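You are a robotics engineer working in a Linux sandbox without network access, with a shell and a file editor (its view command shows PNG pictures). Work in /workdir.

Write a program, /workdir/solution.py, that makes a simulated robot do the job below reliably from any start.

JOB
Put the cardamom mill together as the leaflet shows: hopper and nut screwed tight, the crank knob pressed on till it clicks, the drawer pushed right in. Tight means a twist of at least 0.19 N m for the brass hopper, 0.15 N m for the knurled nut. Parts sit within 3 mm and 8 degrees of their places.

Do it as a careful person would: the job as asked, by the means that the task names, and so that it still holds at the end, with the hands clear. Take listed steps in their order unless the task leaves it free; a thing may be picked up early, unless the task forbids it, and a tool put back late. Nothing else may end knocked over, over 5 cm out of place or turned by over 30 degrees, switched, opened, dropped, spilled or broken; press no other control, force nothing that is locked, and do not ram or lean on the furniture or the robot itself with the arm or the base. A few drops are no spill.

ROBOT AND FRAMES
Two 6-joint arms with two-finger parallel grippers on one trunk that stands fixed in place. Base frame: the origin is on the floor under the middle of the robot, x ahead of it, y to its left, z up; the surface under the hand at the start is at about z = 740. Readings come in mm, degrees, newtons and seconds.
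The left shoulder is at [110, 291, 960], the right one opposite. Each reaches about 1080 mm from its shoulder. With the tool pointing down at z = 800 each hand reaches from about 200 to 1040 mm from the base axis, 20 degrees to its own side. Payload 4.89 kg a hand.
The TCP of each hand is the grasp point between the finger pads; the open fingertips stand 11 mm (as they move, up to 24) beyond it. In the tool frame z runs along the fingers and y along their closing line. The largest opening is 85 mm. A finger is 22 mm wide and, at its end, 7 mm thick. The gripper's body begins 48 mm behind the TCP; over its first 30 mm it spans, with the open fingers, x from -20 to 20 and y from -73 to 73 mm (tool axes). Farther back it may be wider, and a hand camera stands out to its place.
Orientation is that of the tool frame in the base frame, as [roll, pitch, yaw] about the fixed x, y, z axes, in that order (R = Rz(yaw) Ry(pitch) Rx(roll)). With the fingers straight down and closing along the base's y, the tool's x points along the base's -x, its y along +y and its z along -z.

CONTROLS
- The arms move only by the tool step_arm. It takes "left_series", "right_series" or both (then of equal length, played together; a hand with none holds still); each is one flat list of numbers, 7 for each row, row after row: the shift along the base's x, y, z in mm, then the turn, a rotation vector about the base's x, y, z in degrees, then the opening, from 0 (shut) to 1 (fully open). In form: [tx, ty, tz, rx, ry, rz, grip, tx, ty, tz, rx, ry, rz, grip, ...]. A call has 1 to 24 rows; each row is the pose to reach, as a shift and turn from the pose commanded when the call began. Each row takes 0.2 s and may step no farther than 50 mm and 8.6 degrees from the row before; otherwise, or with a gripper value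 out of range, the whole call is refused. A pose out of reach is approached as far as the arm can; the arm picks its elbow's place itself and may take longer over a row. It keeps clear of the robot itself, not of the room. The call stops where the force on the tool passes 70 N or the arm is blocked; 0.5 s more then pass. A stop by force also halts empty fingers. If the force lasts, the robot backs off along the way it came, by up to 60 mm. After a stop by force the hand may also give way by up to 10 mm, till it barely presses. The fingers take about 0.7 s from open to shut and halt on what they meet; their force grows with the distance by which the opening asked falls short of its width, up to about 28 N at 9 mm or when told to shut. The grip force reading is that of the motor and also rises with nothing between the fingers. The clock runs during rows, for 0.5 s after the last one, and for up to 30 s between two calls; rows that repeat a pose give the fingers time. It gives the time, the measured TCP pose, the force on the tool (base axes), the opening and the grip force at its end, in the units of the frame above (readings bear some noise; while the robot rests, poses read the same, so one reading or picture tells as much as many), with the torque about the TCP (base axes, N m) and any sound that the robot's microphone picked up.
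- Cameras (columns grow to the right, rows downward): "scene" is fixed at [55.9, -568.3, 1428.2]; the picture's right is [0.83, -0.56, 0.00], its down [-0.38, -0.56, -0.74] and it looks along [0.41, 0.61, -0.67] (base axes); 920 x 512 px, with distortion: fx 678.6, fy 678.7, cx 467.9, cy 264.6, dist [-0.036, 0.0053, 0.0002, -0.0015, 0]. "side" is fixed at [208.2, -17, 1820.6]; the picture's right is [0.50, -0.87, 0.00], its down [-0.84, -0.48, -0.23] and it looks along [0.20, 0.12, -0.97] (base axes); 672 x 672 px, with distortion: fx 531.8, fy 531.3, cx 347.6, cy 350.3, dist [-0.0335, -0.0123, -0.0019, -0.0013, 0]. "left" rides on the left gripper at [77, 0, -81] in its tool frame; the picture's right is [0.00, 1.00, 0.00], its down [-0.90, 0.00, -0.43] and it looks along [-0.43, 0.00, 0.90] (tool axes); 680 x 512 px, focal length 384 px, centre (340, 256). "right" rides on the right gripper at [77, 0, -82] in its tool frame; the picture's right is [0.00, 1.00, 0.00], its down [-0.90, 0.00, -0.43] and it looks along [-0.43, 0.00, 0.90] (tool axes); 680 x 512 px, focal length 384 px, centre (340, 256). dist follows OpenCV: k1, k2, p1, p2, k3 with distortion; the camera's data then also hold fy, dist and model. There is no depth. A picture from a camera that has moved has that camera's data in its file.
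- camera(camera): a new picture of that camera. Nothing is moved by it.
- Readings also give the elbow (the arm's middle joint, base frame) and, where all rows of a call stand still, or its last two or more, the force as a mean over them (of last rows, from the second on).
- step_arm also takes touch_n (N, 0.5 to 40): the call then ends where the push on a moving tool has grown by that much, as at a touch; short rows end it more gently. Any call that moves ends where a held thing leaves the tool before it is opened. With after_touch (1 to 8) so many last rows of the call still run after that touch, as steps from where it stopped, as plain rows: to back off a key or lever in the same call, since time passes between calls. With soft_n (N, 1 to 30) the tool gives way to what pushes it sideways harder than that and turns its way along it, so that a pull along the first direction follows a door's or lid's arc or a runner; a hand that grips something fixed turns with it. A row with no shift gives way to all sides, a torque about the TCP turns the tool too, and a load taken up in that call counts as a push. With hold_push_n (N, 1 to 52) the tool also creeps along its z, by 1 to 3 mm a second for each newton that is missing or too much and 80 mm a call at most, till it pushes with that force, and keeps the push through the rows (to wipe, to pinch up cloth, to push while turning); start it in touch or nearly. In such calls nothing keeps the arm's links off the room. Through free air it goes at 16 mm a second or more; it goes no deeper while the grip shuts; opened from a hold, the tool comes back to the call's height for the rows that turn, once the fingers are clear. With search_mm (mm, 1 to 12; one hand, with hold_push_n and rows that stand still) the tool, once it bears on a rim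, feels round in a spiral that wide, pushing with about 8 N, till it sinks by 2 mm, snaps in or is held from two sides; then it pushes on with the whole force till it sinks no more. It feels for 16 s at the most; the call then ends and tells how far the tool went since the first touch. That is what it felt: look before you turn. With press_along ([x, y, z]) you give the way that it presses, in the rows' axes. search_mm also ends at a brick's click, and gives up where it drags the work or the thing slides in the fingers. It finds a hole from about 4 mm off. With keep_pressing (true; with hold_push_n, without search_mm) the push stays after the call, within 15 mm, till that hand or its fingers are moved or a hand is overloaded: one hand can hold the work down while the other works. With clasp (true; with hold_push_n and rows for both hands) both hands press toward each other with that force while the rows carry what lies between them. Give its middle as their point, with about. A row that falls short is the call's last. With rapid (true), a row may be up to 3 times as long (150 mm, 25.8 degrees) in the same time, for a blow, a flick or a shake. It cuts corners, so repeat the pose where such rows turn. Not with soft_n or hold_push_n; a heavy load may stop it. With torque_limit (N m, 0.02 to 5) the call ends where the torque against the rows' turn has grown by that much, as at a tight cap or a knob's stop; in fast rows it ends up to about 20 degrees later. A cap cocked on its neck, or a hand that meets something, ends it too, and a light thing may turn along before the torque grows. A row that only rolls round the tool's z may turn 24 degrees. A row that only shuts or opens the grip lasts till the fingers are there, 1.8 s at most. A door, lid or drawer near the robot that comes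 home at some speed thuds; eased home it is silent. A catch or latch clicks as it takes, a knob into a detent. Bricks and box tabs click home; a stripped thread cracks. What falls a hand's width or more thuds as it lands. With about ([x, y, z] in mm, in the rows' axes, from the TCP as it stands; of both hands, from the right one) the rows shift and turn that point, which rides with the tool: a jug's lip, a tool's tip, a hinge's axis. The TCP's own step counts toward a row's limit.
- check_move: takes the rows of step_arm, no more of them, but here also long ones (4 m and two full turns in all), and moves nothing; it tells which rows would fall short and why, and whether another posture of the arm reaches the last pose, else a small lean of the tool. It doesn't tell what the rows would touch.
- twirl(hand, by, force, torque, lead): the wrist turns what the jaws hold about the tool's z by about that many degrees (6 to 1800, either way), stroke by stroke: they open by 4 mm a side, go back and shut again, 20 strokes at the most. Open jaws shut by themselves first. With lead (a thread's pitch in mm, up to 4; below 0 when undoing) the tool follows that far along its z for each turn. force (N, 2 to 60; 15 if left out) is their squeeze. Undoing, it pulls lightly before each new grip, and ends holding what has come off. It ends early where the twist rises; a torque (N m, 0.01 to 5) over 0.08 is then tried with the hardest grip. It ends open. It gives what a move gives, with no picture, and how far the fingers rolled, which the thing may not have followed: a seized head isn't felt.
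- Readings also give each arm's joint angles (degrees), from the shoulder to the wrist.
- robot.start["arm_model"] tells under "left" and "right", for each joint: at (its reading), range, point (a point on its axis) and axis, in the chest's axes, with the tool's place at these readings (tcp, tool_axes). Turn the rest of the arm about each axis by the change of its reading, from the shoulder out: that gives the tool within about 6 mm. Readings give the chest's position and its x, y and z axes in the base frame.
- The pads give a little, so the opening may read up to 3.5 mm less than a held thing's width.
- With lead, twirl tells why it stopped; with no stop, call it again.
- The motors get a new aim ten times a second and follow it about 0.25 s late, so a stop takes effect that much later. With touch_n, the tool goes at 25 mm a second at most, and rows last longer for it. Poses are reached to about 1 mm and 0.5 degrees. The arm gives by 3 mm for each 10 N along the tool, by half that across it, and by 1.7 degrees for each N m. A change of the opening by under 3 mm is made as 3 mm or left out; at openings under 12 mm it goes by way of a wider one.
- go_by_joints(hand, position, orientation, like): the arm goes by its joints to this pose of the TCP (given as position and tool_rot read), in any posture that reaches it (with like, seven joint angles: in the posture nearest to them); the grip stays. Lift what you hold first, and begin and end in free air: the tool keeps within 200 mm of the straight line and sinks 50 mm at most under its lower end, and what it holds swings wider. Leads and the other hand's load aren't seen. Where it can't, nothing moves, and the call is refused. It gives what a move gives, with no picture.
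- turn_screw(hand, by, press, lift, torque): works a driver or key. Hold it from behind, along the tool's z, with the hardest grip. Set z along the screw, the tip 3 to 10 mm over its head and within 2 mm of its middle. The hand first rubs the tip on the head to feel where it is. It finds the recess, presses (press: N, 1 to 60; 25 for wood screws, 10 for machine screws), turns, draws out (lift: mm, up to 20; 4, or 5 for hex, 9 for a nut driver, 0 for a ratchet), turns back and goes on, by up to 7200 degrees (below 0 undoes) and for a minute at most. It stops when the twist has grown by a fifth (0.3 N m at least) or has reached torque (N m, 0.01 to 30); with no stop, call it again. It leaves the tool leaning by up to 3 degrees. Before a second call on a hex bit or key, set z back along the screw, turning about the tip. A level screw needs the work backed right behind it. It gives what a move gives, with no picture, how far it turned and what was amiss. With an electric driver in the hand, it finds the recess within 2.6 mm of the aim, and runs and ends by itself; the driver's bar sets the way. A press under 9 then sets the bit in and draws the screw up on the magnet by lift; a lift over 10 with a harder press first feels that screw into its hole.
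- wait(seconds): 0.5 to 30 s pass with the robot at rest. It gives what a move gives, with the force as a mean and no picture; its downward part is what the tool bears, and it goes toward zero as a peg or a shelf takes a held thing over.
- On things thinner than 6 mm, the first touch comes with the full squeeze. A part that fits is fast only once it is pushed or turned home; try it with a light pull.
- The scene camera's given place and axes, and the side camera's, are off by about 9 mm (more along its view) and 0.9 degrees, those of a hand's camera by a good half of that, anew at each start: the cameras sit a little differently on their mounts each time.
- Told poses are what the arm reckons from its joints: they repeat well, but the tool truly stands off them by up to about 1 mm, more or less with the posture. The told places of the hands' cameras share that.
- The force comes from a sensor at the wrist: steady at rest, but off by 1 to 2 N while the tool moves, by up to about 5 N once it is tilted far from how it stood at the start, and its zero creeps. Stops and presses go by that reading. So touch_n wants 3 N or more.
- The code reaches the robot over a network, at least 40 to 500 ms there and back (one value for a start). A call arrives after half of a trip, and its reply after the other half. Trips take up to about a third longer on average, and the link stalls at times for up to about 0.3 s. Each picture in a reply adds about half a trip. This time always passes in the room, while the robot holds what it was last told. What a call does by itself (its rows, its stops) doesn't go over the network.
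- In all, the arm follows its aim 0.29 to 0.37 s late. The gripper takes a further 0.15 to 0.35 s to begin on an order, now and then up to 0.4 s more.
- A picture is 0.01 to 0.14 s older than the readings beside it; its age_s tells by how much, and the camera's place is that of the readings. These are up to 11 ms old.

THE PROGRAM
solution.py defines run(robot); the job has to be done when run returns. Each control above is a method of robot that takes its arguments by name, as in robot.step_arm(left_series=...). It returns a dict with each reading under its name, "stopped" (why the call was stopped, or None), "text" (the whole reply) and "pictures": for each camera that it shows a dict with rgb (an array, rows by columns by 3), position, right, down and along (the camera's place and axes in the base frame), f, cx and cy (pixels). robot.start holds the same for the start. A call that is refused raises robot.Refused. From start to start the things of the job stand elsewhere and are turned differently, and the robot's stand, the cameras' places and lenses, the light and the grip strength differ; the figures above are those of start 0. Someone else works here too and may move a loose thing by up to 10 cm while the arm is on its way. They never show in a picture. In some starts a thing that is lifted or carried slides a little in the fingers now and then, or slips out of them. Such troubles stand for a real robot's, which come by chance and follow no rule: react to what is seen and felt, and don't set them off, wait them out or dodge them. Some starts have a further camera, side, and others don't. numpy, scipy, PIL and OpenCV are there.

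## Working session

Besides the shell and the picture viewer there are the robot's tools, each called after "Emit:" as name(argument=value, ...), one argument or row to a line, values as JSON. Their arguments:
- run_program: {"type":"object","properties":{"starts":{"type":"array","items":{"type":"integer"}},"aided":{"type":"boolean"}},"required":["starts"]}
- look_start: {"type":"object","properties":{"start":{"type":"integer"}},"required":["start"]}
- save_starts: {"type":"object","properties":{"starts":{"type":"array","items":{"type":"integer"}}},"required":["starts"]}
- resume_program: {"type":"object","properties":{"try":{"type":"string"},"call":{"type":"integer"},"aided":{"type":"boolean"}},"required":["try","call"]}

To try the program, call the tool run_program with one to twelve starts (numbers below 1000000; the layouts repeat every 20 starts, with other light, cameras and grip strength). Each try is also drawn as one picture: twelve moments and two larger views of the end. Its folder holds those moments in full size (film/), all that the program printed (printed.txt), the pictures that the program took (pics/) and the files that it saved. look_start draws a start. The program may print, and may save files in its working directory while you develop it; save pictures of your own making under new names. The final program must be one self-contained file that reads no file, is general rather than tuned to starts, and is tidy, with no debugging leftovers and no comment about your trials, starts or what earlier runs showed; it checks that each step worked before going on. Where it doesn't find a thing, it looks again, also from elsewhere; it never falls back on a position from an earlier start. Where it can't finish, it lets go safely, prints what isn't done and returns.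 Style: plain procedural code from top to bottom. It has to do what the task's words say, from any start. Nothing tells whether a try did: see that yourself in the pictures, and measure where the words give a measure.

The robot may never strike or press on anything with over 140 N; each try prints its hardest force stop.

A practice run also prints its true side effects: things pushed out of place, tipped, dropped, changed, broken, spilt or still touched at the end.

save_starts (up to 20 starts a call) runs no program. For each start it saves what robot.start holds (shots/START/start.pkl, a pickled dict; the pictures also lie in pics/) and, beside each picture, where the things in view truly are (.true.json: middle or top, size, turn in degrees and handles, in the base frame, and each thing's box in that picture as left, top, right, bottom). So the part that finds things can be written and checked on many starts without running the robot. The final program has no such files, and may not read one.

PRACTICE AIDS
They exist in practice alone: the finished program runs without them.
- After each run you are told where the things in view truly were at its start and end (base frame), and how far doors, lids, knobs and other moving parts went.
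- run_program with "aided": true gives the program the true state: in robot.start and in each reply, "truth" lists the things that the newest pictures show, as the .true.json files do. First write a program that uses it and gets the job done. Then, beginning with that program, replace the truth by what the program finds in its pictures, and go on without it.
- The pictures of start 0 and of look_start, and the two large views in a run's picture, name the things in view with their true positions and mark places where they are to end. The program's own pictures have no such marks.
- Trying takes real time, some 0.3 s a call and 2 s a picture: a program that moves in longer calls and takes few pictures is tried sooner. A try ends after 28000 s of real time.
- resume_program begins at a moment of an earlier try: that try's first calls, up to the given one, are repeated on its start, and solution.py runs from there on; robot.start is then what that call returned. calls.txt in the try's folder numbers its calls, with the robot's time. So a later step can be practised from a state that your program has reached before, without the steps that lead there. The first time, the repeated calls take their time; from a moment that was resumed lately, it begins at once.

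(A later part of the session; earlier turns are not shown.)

```bash
cd /workdir && cat build.py devhooks.py x0.py dev.py tru.py geo.py
```

```text
import sys,glob
head='import cv2\nimport numpy as np\nfrom scipy.spatial.transform import Rotation\n\n'
upto=sys.argv[2] if len(sys.argv)>2 else 'z'
s=head+'\n\n'.join(open(f).read() for f in sorted(glob.glob('src/*.py')) if f[4]<=upto)+'\n\n'+open('devhooks.py').read()+'\n'+''.join(open(f).read() for f in sys.argv[1].split(',') if f)
open('solution.py','w').write(s)
import pickle, time
np.set_printoptions(precision=2,suppress=True,linewidth=200)
DEVN=[0]
def dev_saw(hand,picture,view):
    DEVN[0]+=1;view['n']=DEVN[0]
    d=dict(f=picture['f'],cx=picture['cx'],cy=picture['cy'],jpg=cv2.imencode('.png',picture['rgb'])[1],tool=view['tool'],hand=hand,opening=opening(hand),mount=state['mount'][hand],held=dict(state['held']),clock=state['now']['clock'],tag=state.get('tag'))
    pickle.dump(d,open(f'v{DEVN[0]:03d}_{hand}_{state.get("tag")}.pkl','wb'))
    return view
def log(*a): print('[%.0f]'%state['now']['clock'],*a,flush=True)
def ps(T): return f"{T[:3,3]} yaw {heading(T[:3,0]):.1f} tilt {T[:2,2]*57.3}"
def tell(hand,what=''):
    n=state['now'];t=n['text']
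    extra=[l for l in t.split('\n') if not l.startswith(('clock','left_','right_','chest','right joints','left joints'))]
    log(what,tool(hand)[:3,3],'F',force(hand),'T',n[hand+'_torque'],'open',opening(hand),'gf',n[hand+'_grip_force'],n['stopped'],extra)
def tru(*names):
    r=state['robot'].camera(camera='side')
    log('TRUTH',[(t['name'],t['centre'],t['yaw'],t['tilt']) for t in r.get('truth',[]) if any(n in t['name'] for n in names)])
    return {t['name']:t for t in r.get('truth',[])}
NAMES={'cabinet':'mill cabinet','shaft':'mill shaft','cone burr':'cone burr','ring burr':'ring burr','hopper':'brass hopper','bearing ring':'bearing ring','lid':'hopper lid','crank':'crank arm','washer':'thick washer','nut':'knurled nut','knob':'crank knob','drawer':'mill drawer'}
W={}
def begin(robot):
    state['robot']=robot;state['now'].update(robot.start)
    M=pickle.load(open('/workdir/mount0.pkl','rb'))
    for h in HANDS: state['aim'][h]=tool(h);state['grip'][h]=85. if opening(h)>84 else opening(h);state['mount'][h]=M[h]
def guess(n,t):
    t=t[NAMES[n]];R=rot(Z*t['yaw'])
    if n=='crank' and t['tilt']>3: R=R@rot(Y*-11)
    return frame(np.array(t['centre'])-R@SHAPES[n]['middle'],R)
def via(h,g,z=1000,**kw):
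    a=state['aim'][h].copy();a[2,3]=max(a[2,3],z);b=g.copy();b[2,3]=max(z,g[2,3])
    r=move(h,a,b,g,**kw)
    if norm(tool(h)[:3,3]-g[:3,3])>2: tell(h,'SHORT')
def park(h): via(h,pointing([420,SIDE[h]*480,1050],0),1000)
def study(h,n,P,yaw,top,slack=(4,4,3,.3,.3,5),z=930):
    c=apply(P,SHAPES[n]['middle']);V=[];state['tag']=n.replace(' ','')
    for dx,dy in((55,-40),(0,0)):
        T=pointing([c[0],c[1],top+55],yaw)@shift(-dx,dy,0)
        via(h,T,z if not V else 0);V.append(look(h))
    Q,s=fit(SHAPES[n],P,V,slack);log(n,'seen',ps(Q),'%.2f'%s);return Q
def grasp(h,T,width,back=40):
    state['grip'][h]=min(85,width+18)
    move(h,T@shift(0,0,-back),settle=0);move(h,T,step=15);tell(h,'at grasp')
    set_grip(h,0);play(h,[state['aim'][h]]*2);tell(h,'closed')
def inhand(h,n,G,slack=(2,2,.5,2,2,3)):
    v=look(h);Q,s=fit(SHAPES[n],v['tool']@G,[v],slack,spreads=(3,2,1.5,1,1,.8,.8,.8));H=inv(v['tool'])@Q
    log(n,'in hand',H[:3,3],'moved',(inv(G)@H)[:3,3],rotvec(G[:3,:3].T@H[:3,:3]),'%.2f'%s,'view',v['n']);return H,v
def save(name): pickle.dump((W,state['aim'],state['grip']),open(f'/workdir/ck_{name}.pkl','wb'));log('checkpoint',name)
def restore(name):
    w,a,g=pickle.load(open(f'/workdir/ck_{name}.pkl','rb'));W.update(w);state['aim'].update(a);state['grip'].update(g)
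def refit_shaft(h,v,others=(),slack=(.5,.5,.2,1.5,1.5,3)):
    P,s=fit(SHAPES['shaft'],W['shaft'],[v],slack,spreads=(3,2,1.5,1,1,.8,.8,.8),others=[(SHAPES['cabinet'],W['C']),*others])
    L=inv(W['C'])@P;log('shaft',ps(L),'tip',apply(L,Z*129.5),'%.2f'%s);W['shaft']=P;return P
def hgt(h,H): return (inv(W['C'])@tool(h)@H)[:3,3]
def upright(P,yaw,z): 
    Q=P@shift(0,0,z);Q[:3,:3]=rot(swing(Z,P[:3,2]))@rot(Z*yaw)@DOWN;return Q
def above(H,axis,z,yaw):
    p=axis[:3,3]+axis[:3,2]*(z+W['C'][2,3]-axis[2,3]);return frame(p,rot(Z*yaw))@inv(H)
def tipped(P,yaw,z,width,lean=0):
    R=rot(swing(Z,P[:3,2]))@rot(Z*yaw)@rot(Y*lean)@DOWN
    return frame(apply(P,Z*(z+11*abs(np.sin(np.radians(lean))))),R)@shift(0,0,-finger_reach(width))
def find_shaft(V,others,yaw):
    C=W['C'];base=frame(apply(C,Z*66),rot(Z*yaw));res=[];t=time.time()
    for a in (-1.6,-.8,0,.8,1.6):
        for b in (-1.6,-.8,0,.8,1.6):
            P=frame(base[:3,3],rot([a,b,0])@base[:3,:3])@shift(0,0,-10)
            res.append(fit(SHAPES['shaft'],P,V,(.2,.2,.3,2,2,3),(2,1.5,1,.8),others=[(SHAPES['cabinet'],C),*others],pivot=Z*10))
    res.sort(key=lambda r:-r[1]);P,s=res[0]
    log('shaft',[(apply(inv(C)@p,Z*129.5)[:2],round(s,2)) for p,s in res[:12:2]],'%.1fs'%(time.time()-t));W['shaft']=P;return P
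def tell(hand,what=''):
    n=state['now'];t=n['text']
    extra=[l[:90] for l in t.split('\n') if not l.startswith(('clock','left_','right_','chest','right joints','left joints','stopped'))]
    log(what,tool(hand)[:3,3],'F',force(hand),'T',n[hand+'_torque'],'open',opening(hand),'gf',n[hand+'_grip_force'],n['stopped'] and n['stopped'][:70],extra)
def peck(h,H,S,yaw,top,seat):
    for dx,dy in [(0,0),(1,0),(-1,0),(0,1),(0,-1),(1,1),(-1,-1),(1,-1),(-1,1)]:
        S2=shift(dx,dy)@S
        move(h,above(H,S2,top+6,yaw),step=10,settle=0);move(h,above(H,S2,top+2.5,yaw),step=10)
        move(h,above(H,S2,seat-4,yaw),step=2,touch_n=3);z=hgt(h,H);log('peck',dx,dy,z)
        if z[2]<top-1.5: return
import glob,pickle,os,time,json
import numpy as np, cv2
from scipy.spatial.transform import Rotation
from geo import tile
from tru import truth
np.set_printoptions(precision=2,suppress=True,linewidth=200)
for f in sorted(glob.glob('/workdir/src/*.py')): exec(compile(open(f).read(),f,'exec'))
NAMES={'cabinet':'mill cabinet','shaft':'mill shaft','cone burr':'cone burr','ring burr':'ring burr','hopper':'brass hopper','bearing ring':'bearing ring','lid':'hopper lid','crank':'crank arm','washer':'thick washer','nut':'knurled nut','knob':'crank knob','drawer':'mill drawer'}
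def load(d,pat='*'): return [pickle.load(open(f,'rb')) for f in sorted(glob.glob(f'{d}/v*{pat}*.pkl'))]
def views(d,pat='*',nums=None,mount=None):
    out=[]
    for f in sorted(glob.glob(f'{d}/v*{pat}*.pkl')):
        n=int(os.path.basename(f)[1:4])
        if nums is not None and n not in nums: continue
        v=pickle.load(open(f,'rb'));v['rgb']=cv2.imdecode(v['jpg'],1)
        out.append(dict(make_view(v,v['tool'],v['mount'] if mount is None else mount[v['hand']],v['opening']),n=n,hand=v['hand'],tag=v['tag'],held=v['held'],opening=v['opening'],clock=v['clock']))
    return out
def overlay(v,items,c=None,half=None,n=440,dots=True):
    m,T=items[0]
    if c is None: c=apply(T,m['middle'])
    if half is None: half=m['reach']*1.05
    C=v['camera'];a=unit(c-C[:3,3]);r=unit(np.cross(C[:3,1],a))*-1;d=np.cross(a,r)
    g=np.linspace(-half,half,n);P=c+g[None,:,None]*r+g[:,None,None]*d
    uv=project(v,P).astype(np.float32)
    im=cv2.remap(v['rgb'],uv[...,0],uv[...,1],cv2.INTER_CUBIC)
    im=(255*(im/255.)**0.75).astype(np.uint8)
    if dots:
      for k,(m,T) in enumerate(items):
        p,t=visible_edges(m,T,v,[x for j,x in enumerate(items) if j!=k]);w=apply(T,p)-C[:3,3]
        w=w*(norm(c-C[:3,3])/(w@a))[:,None]
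        for x,y in zip((w@r+half)/(2*half)*(n-1),(w@d+half)/(2*half)*(n-1)):
            cv2.circle(im,(int(round(x*8)),int(round(y*8))),8,[(0,255,0),(255,0,255),(0,255,255),(255,255,0)][k%4],-1,cv2.LINE_AA,3)
    return im
def curve_offsets(m,T,V):
    acc={}
    for v in V:
        p,t=visible_edges(m,T,v);ids=v['ids']
        if len(p)<3: continue
        w=apply(T,p);nrm,off,cl=nearest_edges(v,w,t@T[:3,:3].T,2.0)
        for k in set(ids):
            if k<0: continue
            s=ids==k;tt=m['tangents'][m['curve']==k];pp=m['points'][m['curve']==k]
            if np.ptp(tt,axis=0).max()>0.1:
                ax=unit(np.cross(tt[0],tt[1]));ax=ax*np.sign(ax.sum());u=np.cross(t[s],unit(np.cross(tt[0],tt[1])));b=np.tile(ax,(s.sum(),1));lab=f'circle r={norm(pp[0]-pp.mean(0)):.1f} at {pp.mean(0)} (dr,dax)'
            else:
                i=[j for j in range(3) if j!=abs(tt[0]).argmax()]
                if abs(tt[0]).max()<0.99: u=np.tile(np.cross(tt[0],Z)*np.sign(np.cross(tt[0],Z)@pp[0]),(s.sum(),1));b=np.tile(Z,(s.sum(),1));lab=f'line at {pp.mean(0)} (out,z)'
                else: u=np.tile(np.eye(3)[i[0]],(s.sum(),1));b=np.tile(np.eye(3)[i[1]],(s.sum(),1));lab=f'line at {pp.mean(0)} (d{"xyz"[i[0]]},d{"xyz"[i[1]]})'
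            J=np.c_[[((project(v,apply(T,p[s]+0.1*d))-project(v,w[s]))*nrm[s]).sum(1)*10 for d in(u,b)]].T
            acc.setdefault(lab,[]).append(np.c_[J,off[s],cl[s]])
    for lab,a in acc.items():
        a=np.vstack(a);x=np.zeros(2)
        for sc in(3,2,1,1,.6,.6):
            wt=a[:,3]/(1+((a[:,2]-a[:,:2]@x)/sc)**2)**2;H=a[:,:2].T@(a[:,:2]*wt[:,None])+np.eye(2)*.3
            x=np.linalg.solve(H,a[:,:2].T@(wt*a[:,2]))
        sd=np.sqrt(np.diag(np.linalg.inv(H)))
        if sd.max()<0.5: print('   ',lab,x,'n',len(a),'inl %.2f'%wt.mean())
import json,glob
def truth(i):
    d={}
    for f in sorted(glob.glob(f'/workdir/shots/{i}/pics/*.true.json')):
        for t in json.load(open(f))['things']: d[t['name']]=t
    return d
if __name__=='__main__':
    T=[truth(i) for i in range(20)]
    names=[]
    for t in T:
        for n in t:
            if n not in names: names.append(n)
    for n in names:
        print(n)
        print('  '+' | '.join(f"{i}:"+(' '.join(str(int(x)) for x in t[n]['centre'])+f" y{int(t[n]['yaw'])}"+(f" t{t[n]['tilt']}" if t[n]['tilt'] else '')+f" f{int(t[n]['foot_top_z'][0])}" if n in t else '-') for i,t in enumerate(T)))
        print('  sizes',set(tuple(t[n]['size']) for t in T if n in t))
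import numpy as np, pickle, cv2
from PIL import Image, ImageDraw
def proj(pic,P):
    P=np.asarray(P,float)-pic['position']
    z=P@pic['along']
    return np.stack([pic['cx']+pic['f']*(P@pic['right'])/z,pic['cy']+pic['f']*(P@pic['down'])/z],-1)
def ray(pic,uv):
    uv=np.asarray(uv,float)
    return pic['along']+((uv[...,:1]-pic['cx'])*pic['right']+(uv[...,1:]-pic['cy'])*pic['down'])/pic['f']
def onz(pic,uv,z):
    d=ray(pic,uv); return pic['position']+d*((z-pic['position'][2])/d[...,2:])
def virt(pic,c,half,n=400,up=None):
    # virtual camera from the same place aimed at c; scale is true at c
    c=np.array(c,float);a=c-pic['position'];a/=np.linalg.norm(a)
    r=-pic['right']-a*(-pic['right']@a);r/=np.linalg.norm(r);d=np.cross(a,r)
    g=np.linspace(-half,half,n)
    P=c+g[None,:,None]*r+g[:,None,None]*d
    uv=proj(pic,P).astype(np.float32)
    return cv2.remap(pic['rgb'],uv[...,0],uv[...,1],cv2.INTER_CUBIC)
def tile(ims,nc,out,labels=None,gamma=1.0):
    h=max(i.shape[0] for i in ims);w=max(i.shape[1] for i in ims)
    M=Image.new('RGB',(w*nc,h*((len(ims)+nc-1)//nc)))
    for k,im in enumerate(ims):
        if im.ndim==2: im=np.dstack([im]*3)
        im=Image.fromarray((255*(np.clip(im,0,255)/255.)**gamma).astype(np.uint8))
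        if labels: ImageDraw.Draw(im).text((3,3),labels[k],fill=(0,255,255))
        M.paste(im,((k%nc)*w,(k//nc)*h))
    M.save(out)
```

```bash
cd /workdir && python3 tru.py; cat x1.py x4.py x5.py x8.py x9.py x10.py x11.py x12.py x13.py; ls runs
```

```text
mill cabinet
  0:482 92 783 y-84 f740 | 1:484 44 783 y174 f740 | 2:535 24 783 y10 f740 | 3:677 -21 783 y67 f740 | 4:493 -4 783 y-161 f740 | 5:533 -39 783 y-62 f740 | 6:604 -51 783 y-87 f740 | 7:570 8 783 y-117 f740 | 8:522 62 783 y-6 f740 | 9:598 -5 783 y-65 f740 | 10:515 33 783 y3 f740 | 11:475 -41 783 y-33 f740 | 12:725 7 783 y173 f740 | 13:618 28 783 y-170 f740 | 14:511 4 783 y-84 f740 | 15:504 84 783 y-129 f740 | 16:538 -111 783 y-54 f740 | 17:488 -53 783 y-104 f740 | 18:449 -59 783 y-85 f740 | 19:759 -30 783 y9 f740
  sizes {(130.0, 150.0, 86.0)}
mill shaft
  0:515 -83 815 y-90 f750 | 1:515 -133 815 y-90 f750 | 2:550 -147 815 y-93 f750 | 3:715 -183 815 y-90 f750 | 4:515 -183 815 y-90 f750 | 5:565 -233 815 y-90 f750 | 6:615 -183 815 y-90 f750 | 7:615 -183 815 y-90 f750 | 8:515 -83 815 y-90 f750 | 9:615 -183 815 y-90 f750 | 10:531 -140 815 y-93 f750 | 11:515 -233 815 y-90 f750 | 12:715 -183 815 y-90 f750 | 13:615 -133 815 y-90 f750 | 14:565 -183 815 y-90 f750 | 15:568 -92 815 y-89 f750 | 16:565 -283 815 y-90 f750 | 17:505 -245 815 y-91 f750 | 18:515 -233 815 y-90 f750 | 19:843 -188 815 y-93 f750
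  sizes {(10.0, 12.0, 130.0)}
cone burr
  0:578 -221 753 y-50 f740 | 1:389 -239 763 y-95 f750 | 2:417 -297 751 y172 t100 f731 | 3:705 -352 753 y105 f740 | 4:366 -332 753 y6 f740 | 5:414 -383 753 y-131 f740 | 6:542 -323 753 y-2 f740 | 7:639 -278 763 y-95 f750 | 8:473 -246 753 y-47 f740 | 9:583 -271 763 y-124 f750 | 10:350 -272 758 y-28 t28 f738 | 11:445 -381 753 y26 f740 | 12:485 -324 753 y164 f740 | 13:499 -280 753 y-16 f740 | 14:489 -344 751 y169 t100 f731 | 15:598 -201 763 y90 f750 | 16:379 -441 753 y129 f740 | 17:578 -332 753 y-116 f740 | 18:369 -386 752 y-26 t98 f733 | 19:802 -361 753 y-112 f740
  sizes {(27.0, 25.0, 26.0)}
ring burr
  0:544 286 761 y-132 f750 | 1:516 254 761 y93 f750 | 2:556 267 761 y-165 f750 | 3:714 188 761 y-88 f750 | 4:562 168 759 y-155 t23 f737 | 5:662 225 751 y-5 f740 | 6:700 323 751 y135 f740 | 7:671 280 751 y44 f740 | 8:563 456 751 y-167 f740 | 9:684 266 751 y-90 f740 | 10:590 362 751 y-83 f740 | 11:541 166 761 y41 f750 | 12:718 175 761 y76 f750 | 13:666 228 757 y115 t21 f737 | 14:622 329 756 y-138 t17 f737 | 15:549 340 761 y73 f750 | 16:589 101 761 y156 f750 | 17:566 147 757 y-97 t22 f739 | 18:565 155 758 y55 t23 f736 | 19:830 194 761 y113 f750
  sizes {(48.0, 39.0, 22.0)}
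bearing ring
  0:438 275 757 y-95 f750 | 1:416 233 757 y-91 f750 | 2:404 233 757 y-78 f750 | 3:642 213 757 y7 f750 | 4:442 183 757 y-59 f750 | 5:467 163 757 y173 f750 | 6:489 204 757 y82 f750 | 7:490 189 757 y-100 f750 | 8:273 345 757 y-97 f750 | 9:553 176 757 y-69 f750 | 10:437 219 757 y-20 f750 | 11:425 137 757 y-90 f750 | 12:623 186 757 y-90 f750 | 13:540 262 757 y15 f750 | 14:339 138 757 y-154 f750 | 15:397 265 757 y92 f750 | 16:475 87 757 y-90 f750 | 17:425 137 757 y-90 f750 | 18:425 137 757 y-90 f750 | 19:543 140 755 y155 t20 f736
  sizes {(57.0, 57.0, 14.0)}
hopper lid
  0:304 429 755 y-54 f750 | 1:406 314 755 y-22 f750 | 2:406 431 745 y-5 f740 | 3:607 314 755 y-13 f750 | 4:383 308 755 y110 f750 | 5:347 250 755 y-59 f750 | 6:415 342 753 y-53 t17 f736 | 7:477 398 745 y104 f740 | 8:465 505 745 y-48 f740 | 9:580 378 745 y93 f740 | 10:410 453 745 y29 f740 | 11:371 356 745 y-14 f740 | 12:621 348 751 y-92 t12 f740 | 13:494 345 755 y171 f750 | 14:417 407 745 y69 f740 | 15:466 436 753 y-151 t17 f737 | 16:353 212 755 y2 f750 | 17:414 300 751 y-60 t12 f738 | 18:416 286 753 y80 t18 f739 | 19:686 389 745 y94 f740
  sizes {(57.0, 57.0, 10.0)}
crank arm
  0:368 -220 760 y47 t12 f740 | 1:304 -279 759 y-126 t10 f740 | 2:614 -249 757 y-51 t9 f740 | 3:515 -324 752 y1 f740 | 4:312 -286 762 y-106 f750 | 5:530 -389 758 y98 t8 f740 | 6:477 -339 758 y-103 t8 f740 | 7:460 -344 752 y10 f740 | 8:556 -224 752 y0 f740 | 9:503 -305 762 y-84 f750 | 10:560 -277 752 y15 f740 | 11:379 -384 758 y-77 t9 f740 | 12:772 -327 752 y2 f740 | 13:386 -263 762 y-33 f750 | 14:407 -328 752 y175 f740 | 15:349 -177 770 y102 f758 | 16:573 -426 758 y164 t7 f740 | 17:486 -413 752 y-21 f740 | 18:539 -322 762 y47 f750 | 19:619 -361 752 y-22 f740
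  sizes {(88.0, 20.0, 24.0)}
thick washer
  0:365 -83 760 y-90 f758 | 1:365 -133 760 y-90 f758 | 2:400 -140 760 y-93 f758 | 3:565 -183 760 y-90 f758 | 4:365 -183 760 y-90 f758 | 5:415 -233 760 y-90 f758 | 6:465 -183 760 y-90 f758 | 7:465 -183 760 y-90 f758 | 8:365 -83 760 y-90 f758 | 9:465 -183 760 y-90 f758 | 10:381 -133 760 y-93 f758 | 11:365 -233 760 y-90 f758 | 12:565 -183 760 y-90 f758 | 13:465 -133 760 y-90 f758 | 14:415 -183 760 y-90 f758 | 15:418 -95 760 y-89 f758 | 16:415 -283 760 y-90 f758 | 17:355 -242 760 y-91 f758 | 18:365 -233 760 y-90 f758 | 19:693 -181 760 y-93 f758
  sizes {(22.0, 22.0, 4.0)}
mill drawer
  0:268 311 767 y116 f750 | 1:276 206 767 y72 f750 | 2:326 363 767 y1 f750 | 3:487 222 767 y151 f750 | 4:267 148 767 y-94 f750 | 5:323 117 767 y-96 f750 | 6:388 218 767 y95 f750 | 7:364 229 767 y-147 f750 | 8:305 231 766 y-161 t9 f740 | 9:398 225 767 y57 f750 | 10:275 222 767 y-166 f750 | 11:304 182 767 y28 f750 | 12:503 168 767 y-4 f750 | 13:391 285 767 y-166 f750 | 14:477 178 767 y15 f750 | 15:320 420 767 y-145 f750 | 16:351 74 767 y69 f750 | 17:280 189 767 y47 f750 | 18:280 157 767 y25 f750 | 19:662 195 767 y-106 f750
  sizes {(56.0, 98.0, 35.0)}
brass hopper
  0:508 477 769 y-60 f740 | 1:502 325 779 y89 f750 | 2:565 396 776 y-20 t16 f738 | 3:712 281 779 y92 f750 | 4:519 258 779 y83 f750 | 5:551 332 769 y-49 f740 | 6:569 351 774 y-81 t11 f739 | 7:590 266 779 y80 f750 | 8:510 380 779 y90 f750 | 9:610 280 779 y90 f750 | 10:482 308 779 y-165 f750 | 11:481 320 769 y161 f740 | 12:708 279 779 y90 f750 | 13:576 376 776 y-77 t17 f738 | 14:513 293 779 y135 f750 | 15:566 476 769 y144 f740 | 16:538 241 777 y-18 t20 f737 | 17:515 311 774 y164 t11 f739 | 18:510 230 779 y90 f750 | 19:810 308 779 y-44 f750
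  sizes {(58.0, 58.0, 58.0)}
knurled nut
  0:429 -100 757 y13 f750 | 1:412 -142 757 y-155 f750 | 2:452 -143 757 y-137 f750 | 3:566 -251 757 y-50 f750 | 4:434 -215 757 y-172 f750 | 5:490 -233 757 y90 f750 | 6:512 -214 757 y-19 f750 | 7:556 -217 757 y79 f750 | 8:403 -155 757 y10 f750 | 9:527 -224 757 y168 f750 | 10:427 -173 757 y173 f750 | 11:440 -233 757 y90 f750 | 12:605 -259 757 y9 f750 | 13:541 -167 757 y-107 f750 | 14:490 -183 757 y90 f750 | 15:493 -94 757 y91 f750 | 16:492 -268 757 y-97 f750 | 17:403 -272 757 y-162 f750 | 18:454 -275 757 y-1 f750 | 19:738 -172 757 y-73 f750
  sizes {(26.0, 26.0, 15.0)}
crank knob
  0:440 -167 767 y90 f750 | 1:400 -284 753 y180 t83 f732 | 2:471 -228 767 y87 f750 | 3:643 -321 758 y-86 t115 f737 | 4:476 -323 757 y-85 t113 f737 | 5:474 -339 763 y-60 t83 f742 | 6:540 -267 767 y90 f750 | 7:506 -273 763 y-58 t84 f748 | 8:395 -244 753 y140 t83 f732 | 9:554 -339 753 y-90 t83 f732 | 10:439 -331 753 y110 t83 f732 | 11:440 -317 767 y90 f750 | 12:611 -338 753 y-154 t83 f732 | 13:549 -230 763 y-92 t84 f748 | 14:490 -267 767 y90 f750 | 15:495 -178 767 y91 f750 | 16:419 -387 763 y-121 t83 f744 | 17:364 -338 763 y-20 t84 f748 | 18:428 -390 753 y-31 t82 f732 | 19:800 -301 763 y-95 t83 f747
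  sizes {(28.0, 28.0, 34.0)}
leaflet
  0:721 98 873 y-83 f740 | 1:718 124 873 y-101 f740 | 2:787 45 873 y-89 f740 | 3:- | 4:742 -5 873 y-96 f740 | 5:758 -38 873 y-91 f740 | 6:806 -32 873 y-90 f740 | 7:845 -83 873 y-71 f740 | 8:742 45 873 y-95 f740 | 9:855 -22 873 y-82 f740 | 10:754 69 873 y-83 f740 | 11:709 22 873 y-96 f740 | 12:- | 13:838 138 873 y-88 f740 | 14:739 -55 873 y-89 f740 | 15:798 63 873 y-97 f740 | 16:801 -167 873 y-82 f740 | 17:754 -78 873 y-81 f740 | 18:734 -152 873 y-84 f740 | 19:-
  sizes {(420.0, 193.0, 265.0)}
draining board
  0:405 -125 753 y-90 f740 | 1:405 -175 753 y-90 f740 | 2:438 -184 753 y-93 f740 | 3:605 -225 753 y-90 f740 | 4:405 -225 753 y-90 f740 | 5:455 -275 753 y-90 f740 | 6:505 -225 753 y-90 f740 | 7:505 -225 753 y-90 f740 | 8:405 -125 753 y-90 f740 | 9:505 -225 753 y-90 f740 | 10:419 -177 753 y-93 f740 | 11:405 -275 753 y-90 f740 | 12:605 -225 753 y-90 f740 | 13:505 -175 753 y-90 f740 | 14:455 -225 753 y-90 f740 | 15:459 -136 753 y-89 f740 | 16:455 -325 753 y-90 f740 | 17:394 -285 753 y-91 f740 | 18:405 -275 753 y-90 f740 | 19:731 -225 753 y-93 f740
  sizes {(170.0, 300.0, 27.0)}
bamboo board
  0:405 335 745 y-90 f740 | 1:396 281 745 y-91 f740 | 2:455 285 745 y-90 f740 | 3:608 233 745 y-88 f740 | 4:- | 5:452 187 745 y-85 f740 | 6:495 232 745 y-95 f740 | 7:479 240 745 y-100 f740 | 8:405 335 745 y-90 f740 | 9:505 235 745 y-90 f740 | 10:405 285 745 y-90 f740 | 11:405 185 745 y-90 f740 | 12:603 234 745 y-90 f740 | 13:506 270 745 y-93 f740 | 14:456 224 745 y-87 f740 | 15:455 335 745 y-90 f740 | 16:455 135 745 y-90 f740 | 17:405 185 745 y-90 f740 | 18:405 185 745 y-90 f740 | 19:695 232 745 y-92 f740
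  sizes {(190.0, 300.0, 10.0)}
def run(robot):
    begin(robot);T={t['name']:t for t in robot.start['truth']};W['T']=T
    park('left');h='right'
    C=study(h,'cabinet',guess('cabinet',T),0,890,z=1000);W['C']=C
    P=study(h,'shaft',guess('shaft',T),0,880,(3,3,1,1,1,4),z=1000)
    G=P@shift(0,0,112)@frame(R=rot(Z*90)@DOWN)
    grasp(h,G,10,50)
    H=inv(tool(h))@P
    move(h,shift(0,0,30)@G,step=10);tell(h,'lifted')
    goal=C@shift(0,0,76)
    via(h,goal@shift(0,0,25)@inv(H),990)
    H,v=inhand(h,'shaft',H,(1,1,.3,1,1,1))
    C2,s=fit(SHAPES['cabinet'],C,[v],(1,1,.1,.1,.1,1),others=[(SHAPES['shaft'],v['tool']@H)]);log('cab',ps(C2),s)
    goal=C2@shift(0,0,76)
    move(h,goal@shift(0,0,4)@inv(H),step=10);tell(h,'hover');look(h)
    move(h,goal@shift(0,0,-30)@inv(H),step=3,touch_n=5);tell(h,'down');log('bottom',(inv(C2)@tool(h)@H)[:3,3])
    look(h)
    set_grip(h,40);move(h,shift(0,0,70)@state['aim'][h]);v=look(h)
    tru('shaft','cabinet')
    save('shaft')
def run(robot):
    begin(robot);restore('hopper_on');T=W['T'];C=W['C'];h='left';H=W['H']
    state['aim'][h]=tool(h);state['grip'][h]=opening(h)
    tell(h,'start')
    set_grip(h,0);play(h,[state['aim'][h]]*2);tell(h,'closed')
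    for k in range(12):
        a=state['aim'][h]
        play(h,[a@turn(Z,2)]*3);tell(h,'turned');log(to_numbers(h,tool(h))[5])
        if k%3==2: tru('cabinet','brass')
def run(robot):
    begin(robot);restore('hopper_on');T=W['T'];C=W['C'];h='left'
    state['aim'][h]=tool(h);state['grip'][h]=opening(h)
    move(h,shift(0,0,90)@state['aim'][h]);v=look(h)
    for n,zt,seat in(('bearing ring',7,127.8),('lid',1,141.8)):
        P=guess(n,T)
        if n=='lid':
            via(h,pointing([304,429,830],0,20),1000);P,s=fit(SHAPES[n],P,[look(h)],(2,2,.1,.1,.1,1))
        else: P=study(h,n,P,0,765,z=1000)
        G=tipped(P,wrap(heading(P[:3,0]),180) if n!='lid' else 0,zt,57,15*(n=='lid'));grasp(h,G,57);H=inv(tool(h))@P
        move(h,shift(0,0,30)@G,step=10);tell(h,'lifted')
        yaw=heading(C[:3,0]) if n!='lid' else heading(P[:3,0])
        via(h,above(H,W['shaft'],200,yaw),1000)
        H,v=inhand(h,n,H);S=refit_shaft(h,v,[(SHAPES[n],v['tool']@H),(SHAPES['hopper'],C@shift(0,0,76))],(.3,.3,.2,.5,.5,3))
        move(h,above(H,S,188,yaw),step=10);tell(h,'hover')
        move(h,above(H,S,seat-4,yaw),step=3,touch_n=4);tell(h,'down');log(hgt(h,H));look(h)
        set_grip(h,75);tell(h,'opened');move(h,shift(0,0,90)@state['aim'][h]);v=look(h)
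        tru('shaft','cabinet','bearing','lid')
    park(h);save('lid')
    h='right';n='crank'
    P=study(h,n,guess(n,T),0,780,(4,4,3,6,6,5),z=1000)
    G=P@shift(0,0,24.3)@frame(R=DOWN);grasp(h,G,20);H=inv(tool(h))@P
    move(h,shift(0,0,30)@G,step=10);tell(h,'lifted')
    yaw=heading(C[:3,0])
    via(h,above(H,W['shaft'],200,yaw),1000)
    others=[(SHAPES['lid'],C@shift(0,0,141.8))]
    H,v=inhand(h,n,H);S=refit_shaft(h,v,[(SHAPES[n],v['tool']@H)]+others,(.3,.3,.2,.5,.5,3))
    yaw=heading(S[:3,0])
    move(h,above(H,S,188,yaw),step=10);tell(h,'hover')
    move(h,above(H,S,155,yaw),step=3,touch_n=4);tell(h,'down');log(hgt(h,H));look(h)
    set_grip(h,40);move(h,shift(0,0,70)@state['aim'][h]);v=look(h)
    K,s=fit(SHAPES[n],C@shift(0,0,159.6),[v],(1,1,2,2,2,5));log('crank',ps(inv(C)@K),s);W['crank']=K
    save('crank')
    for n,zt,seat,w in(('washer',-0.5,171.4,22),('nut',4,175.4,26)):
        P=study(h,n,guess(n,T),0,765,z=1000)
        G=tipped(P,90 if n=='washer' else 0,zt,w);grasp(h,G,w);H=inv(tool(h))@P
        move(h,shift(0,0,30)@G,step=10);tell(h,'lifted')
        yaw=heading(P[:3,0])-(180 if n=='washer' else 0)
        via(h,above(H,W['shaft'],205,yaw),1000)
        H,v=inhand(h,n,H);S=refit_shaft(h,v,[(SHAPES[n],v['tool']@H),(SHAPES['crank'],K)]+others,(.3,.3,.2,.5,.5,3))
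        move(h,above(H,S,188,yaw),step=10);tell(h,'hover')
        move(h,above(H,S,seat-4,yaw),step=2,touch_n=4);tell(h,'down');log(hgt(h,H));look(h)
        if n=='nut': break
        set_grip(h,45);tell(h,'opened');move(h,shift(0,0,70)@state['aim'][h]);v=look(h)
    W['H']=H;save('nut_on')
    tru('shaft','cabinet','crank','nut','washer')
def run(robot):
    begin(robot);restore('crank');T=W['T'];C=W['C'];h='right';K=W['crank']
    others=[(SHAPES['lid'],C@shift(0,0,141.8))]
    for n,zt,seat,w in(('washer',-0.5,171.4,22),('nut',4,175.4,26)):
        P=study(h,n,guess(n,T),0,765,z=1000)
        G=tipped(P,90 if n=='washer' else 0,zt,w);grasp(h,G,w);H=inv(tool(h))@P
        move(h,shift(0,0,30)@G,step=10);tell(h,'lifted')
        yaw=heading(P[:3,0])-(180 if n=='washer' else -90)
        via(h,above(H,W['shaft'],205,yaw),1000)
        H,v=inhand(h,n,H);S=refit_shaft(h,v,[(SHAPES[n],v['tool']@H),(SHAPES['crank'],K)]+others,(.3,.3,.2,.5,.5,3))
        S=shift(1.5,1.2)@S
        move(h,above(H,S,188,yaw),step=10);tell(h,'hover')
        move(h,above(H,S,seat-4,yaw),step=2,touch_n=4);tell(h,'down');log(hgt(h,H));look(h)
        if hgt(h,H)[2]>184:
            r=play(h,[state['aim'][h]]*2,hold_push_n=8,search_mm=4);tell(h,'search');log(hgt(h,H));print(r['text'][-400:])
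            H,v=inhand(h,n,H,(1,1,2,4,4,3));log(hgt(h,H))
        if n=='nut': break
        set_grip(h,45);tell(h,'opened');move(h,shift(0,0,70)@state['aim'][h]);v=look(h)
    W['H']=H;save('nut_on')
    tru('shaft','cabinet','crank','nut','washer')
    a=state['aim'][h]
    play(h,[a@turn(Z,15*i) for i in range(1,7)],hold_push_n=4,torque_limit=0.1);tell(h,'turned');log(hgt(h,H),to_numbers(h,tool(h))[5])
    tru('shaft','cabinet','crank arm','nut')
    for k in range(3):
        r=call('twirl',hand=h,by=360,force=20,torque=0.22,lead=2);tell(h,'twirl');log(hgt(h,H),to_numbers(h,tool(h))[5]);look(h)
        tru('shaft','cabinet','crank arm','nut')
        if r['stopped']: break
def run(robot):
    begin(robot);restore('crank');T=W['T'];C=W['C'];h='right';K=W['crank']
    others=[(SHAPES['lid'],C@shift(0,0,141.8))]
    a=state['aim'][h];move(h,shift(0,0,-69.5)@a,step=15);set_grip(h,0)
    move(h,state['aim'][h]@turn(Z,-100),state['aim'][h]@turn(Z,-195));set_grip(h,40);move(h,shift(0,0,70)@state['aim'][h])
    V=[]
    for yaw in (110,20):
        move(h,pointing(apply(C,Z*230),yaw)@shift(-25));V.append(look(h))
    K,s=max((fit(SHAPES['crank'],C@shift(0,0,160.5)@turn(Z,195)@turn(Y,a),V,(2,2,1,3,3,5),pivot=Z*6) for a in (0,3,6,9)),key=lambda r:r[1]);log('crank',ps(inv(C)@K),s);W['crank']=K
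    others.append((SHAPES['crank'],K))
    S=find_shaft(V,others,heading(K[:3,0]));tru('shaft','crank arm')
    for n,zt,seat,w in(('washer',-0.5,171.4,22),('nut',4,175.4,26)):
        P=study(h,n,guess(n,T),0,765,z=1000)
        G=tipped(P,90 if n=='washer' else 0,zt,w);grasp(h,G,w);H=inv(tool(h))@P
        move(h,shift(0,0,30)@G,step=10);tell(h,'lifted')
        yaw=heading(P[:3,0])-(0 if n=='washer' else -90)
        via(h,above(H,W['shaft'],205,yaw)@shift(-25),1000)
        H,v=inhand(h,n,H);S=find_shaft([v],[(SHAPES[n],v['tool']@H)]+others,heading(K[:3,0]))
        peck(h,H,S,yaw,185.5,seat);look(h)
        if n=='nut': break
        set_grip(h,45);tell(h,'opened');move(h,shift(0,0,70)@state['aim'][h]);v=look(h)
        others.append((SHAPES['washer'],K@shift(0,0,11.8)))
    W['H']=H;save('nut_on')
    tru('shaft','cabinet','crank','nut','washer')
    g='left';set_grip(g,45)
    F=frame(apply(K,[62,0,6]),rot(Z*heading(K[:3,0]))@rot(Y*55)@DOWN)@shift(0,0,-23)
    via(g,F@shift(0,0,-50),1000);v=look(g)
    K,s=fit(SHAPES['crank'],K,[v],(1,1,1,2,2,5),pivot=Z*6);log('crank',ps(inv(C)@K),s)
    F=frame(apply(K,[62,0,4]),rot(Z*heading(K[:3,0]))@rot(Y*55)@DOWN)@shift(0,0,-23)
    move(g,F,step=10);tell(g,'fork');set_grip(g,18);tell(g,'fork');look(g);save('fork')
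    for k in range(4):
        r=call('twirl',hand=h,by=360,force=20,torque=0.22,lead=2);tell(h,'twirl');tell(g);log(hgt(h,H),to_numbers(h,tool(h))[5]);look(h);look(g)
        tru('shaft','cabinet','crank arm','nut')
        if r['stopped']: break
def run(robot):
    begin(robot);restore('fork');T=W['T'];C=W['C'];h='right';g='left';H=W['H']
    tru('shaft','cabinet','crank arm','nut')
    for k in range(4):
        r=call('twirl',hand=h,by=720,force=20,torque=0.22,lead=1);tell(h,'twirl');tell(g);log(hgt(h,H),to_numbers(h,tool(h))[5]);look(h);look(g)
        tru('shaft','cabinet','crank arm','nut','washer')
        if r['stopped']: break
    state['aim'][h]=tool(h);state['grip'][h]=45
    set_grip(g,45);move(g,state['aim'][g]@shift(0,0,-50));park(g)
    move(h,shift(0,0,60)@state['aim'][h]);look(h)
    tru('shaft','cabinet','crank','nut','washer')
    save('nut')
def run(robot):
    begin(robot);restore('nut');T=W['T'];C=W['C'];h='right'
    t=tru('shaft','cabinet','crank','nut');T.update(t)
    V=[]
    for yaw in (110,20,-70):
        move(h,pointing(apply(C,Z*235),yaw)@shift(-15));V.append(look(h))
    others=[(SHAPES['nut'],C@shift(0,0,175.5)),(SHAPES['washer'],C@shift(0,0,171.5))]
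    res=[fit(SHAPES['crank'],C@shift(dx,dy,160.5)@turn(Z,192),V,(2,2,1,1,1,3),pivot=Z*6,others=others) for dx in(-2,0,2) for dy in (-2,0,2)]
    K,s=max(res,key=lambda r:r[1]);log('crank',ps(inv(C)@K),s);W['crank']=K
    n='knob';P=study(h,n,guess(n,T),0,785,z=1000)
    G=tipped(P,0,18,28);grasp(h,G,28);H=inv(tool(h))@P
    move(h,shift(0,0,30)@G,step=10);tell(h,'lifted')
    pin=K@shift(70);yaw=heading(P[:3,0])
    via(h,above(H,pin,205,yaw)@shift(-25),1000)
    H,v=inhand(h,n,H)
    K2,s=fit(SHAPES['crank'],K,[v],(1,1,.3,.5,.5,1),others=others+[(SHAPES[n],v['tool']@H)]);log('crank',ps(inv(C)@K2),s,apply(K2,[70,0,23])-apply(K,[70,0,23]))
    peck(h,H,pin,yaw,183.5,165);look(h);tru('crank')
    for k in range(7):
        play(h,[shift(0,0,-2)@state['aim'][h]]*3);tell(h,'press');log(hgt(h,H))
        if force(h)[2]>14: break
    look(h);tru('crank','cabinet')
    set_grip(h,50);move(h,shift(0,0,50)@state['aim'][h]);look(h);tru('crank','cabinet')
    set_grip(h,0);move(h,tipped(pin,0,50,0),step=10);move(h,tipped(pin,0,36,0),step=2,touch_n=4);tell(h,'touch')
    for k in range(14):
        play(h,[shift(0,0,-1.5)@state['aim'][h]]*3);tell(h,'press')
        if force(h)[2]>48 or 'click' in state['now']['text']: break
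    print(state['now']['text'])
    tru('crank','cabinet')
    move(h,shift(0,0,60)@state['aim'][h]);look(h);tru('crank','cabinet');save('knob')
def run(robot):
    begin(robot);restore('knob');T=W['T'];C=W['C'];h='left'
    t=tru('drawer','cabinet','knob');T.update(t);park('right')
    n='drawer';P=guess(n,T);yaw=heading(-P[:3,1]);V=[]
    for hand in HANDS:
      for lean in (0,10,20,30):
        r=robot.check_move(**series(hand,[tipped(P@shift(0,-28),yaw,15,56,lean)]));log(hand,lean,r['text'])
    G=tipped(P@shift(0,-26),yaw,12,56,25)
    via(h,G@shift(0,0,-70),1000);V.append(look(h));move(h,G@shift(-40,30,-80));V.append(look(h))
    P,s=fit(SHAPES[n],P,V,(3,3,2,1,1,3));log(ps(P),s);yaw=heading(-P[:3,1])
    G=tipped(P@shift(0,-26),yaw,12,56,25);grasp(h,G,57);H=inv(tool(h))@P
    move(h,shift(0,0,30)@G,step=10);tell(h,'lifted')
    via(h,C@shift(0,-105,45)@inv(H),1000)
    H,v=inhand(h,n,H)
    C2,s=fit(SHAPES['cabinet'],C,[v],(2,2,.1,.1,.1,2),others=[(SHAPES[n],v['tool']@H),(SHAPES['hopper'],C@shift(0,0,76))]);log('cab',ps(C2),s);C=C2;W['C']=C
    move(h,C@shift(0,-96,14)@inv(H),step=10);tell(h,'before');look(h)
    move(h,C@shift(0,-40,14)@inv(H),step=3,touch_n=4);tell(h,'in');log(hgt(h,H));look(h)
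    set_grip(h,75);move(h,state['aim'][h]@shift(0,0,-50));look(h);tru('drawer','cabinet');set_grip(h,0)
    yaw=heading(-C[:3,1])
    move(h,tipped(C@shift(0,-120),yaw,22,0,25),step=15);look(h)
    move(h,tipped(C@shift(0,-60),yaw,22,0,25),step=3,touch_n=4);tell(h,'pushed');log(hgt(h,shift(0,0,24)));tru('drawer','cabinet')
    for k in range(5):
        play(h,[frame(C[:3,1]*1.5)@state['aim'][h]]*3);tell(h,'press');log(hgt(h,shift(0,0,24)))
    look(h);tru('drawer','cabinet')
    move(h,frame(C[:3,1]*-30)@state['aim'][h]);look(h);park(h)
    h='right';set_grip(h,75);G=tipped(C,0,95,57,30);log(robot.check_move(**series(h,[G]))['text'])
    save('drawer')
def run(robot):
    begin(robot);restore('drawer');T=W['T'];C=W['C'];h='left'
    t=tru('drawer','cabinet','knob');T.update(t)
    n='drawer';P=guess(n,T);yaw=heading(P[:3,1]);V=[];set_grip(h,75)
    G=tipped(P@shift(0,-26),yaw,12,56,0)
    via(h,G@shift(0,0,-70),1000);V.append(look(h));move(h,G@shift(-40,30,-80));V.append(look(h))
    P,s=fit(SHAPES[n],P,V,(3,3,2,1,1,3));log(ps(P),s);yaw=heading(P[:3,1])
    G=tipped(P@shift(0,-26),yaw,12,56,0);grasp(h,G,57);H=inv(tool(h))@P
    move(h,shift(0,0,30)@G,step=10);tell(h,'lifted')
    via(h,C@shift(0,-115,45)@inv(H),820)
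    H,v=inhand(h,n,H)
    C2,s=fit(SHAPES['cabinet'],C,[v],(2,2,.1,.1,.1,2),others=[(SHAPES[n],v['tool']@H),(SHAPES['hopper'],C@shift(0,0,76))]);log('cab',ps(C2),s);C=C2;W['C']=C
    move(h,C@shift(0,-96,14)@inv(H),step=10);tell(h,'before');look(h)
    move(h,C@shift(0,-48,14)@inv(H),step=3,touch_n=4);tell(h,'in');log(hgt(h,H));look(h)
    set_grip(h,75);move(h,state['aim'][h]@shift(0,0,-50));look(h);tru('drawer','cabinet');set_grip(h,0)
    yaw=heading(C[:3,1])
    move(h,tipped(C@shift(0,-125),yaw,22,0,-15),step=15);look(h)
    move(h,tipped(C@shift(0,-60),yaw,22,0,-15),step=3,touch_n=4);tell(h,'pushed');log(hgt(h,shift(0,0,24)));tru('drawer','cabinet')
    for k in range(5):
        play(h,[frame(C[:3,1]*1.5)@state['aim'][h]]*3);tell(h,'press');log(hgt(h,shift(0,0,24)))
    look(h);tru('drawer','cabinet')
    move(h,frame(C[:3,1]*-30+Z*20)@state['aim'][h]);set_grip(h,70);look(h);park(h)
    save('drawer2')
    h='right';set_grip(h,75);G=tipped(C,180,100,57,-40);log(robot.check_move(**series(h,[G]))['text'])
002_start0
003_start0
004_start0
005_start0
006_start0
007_start0
008_start0
009_start0
010_start0
011_start0
012_start0
013_start0
014_start0
015_start0
016_start0
017_start0
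018_start0
019_start0
020_start0
021_start0
022_start0
```

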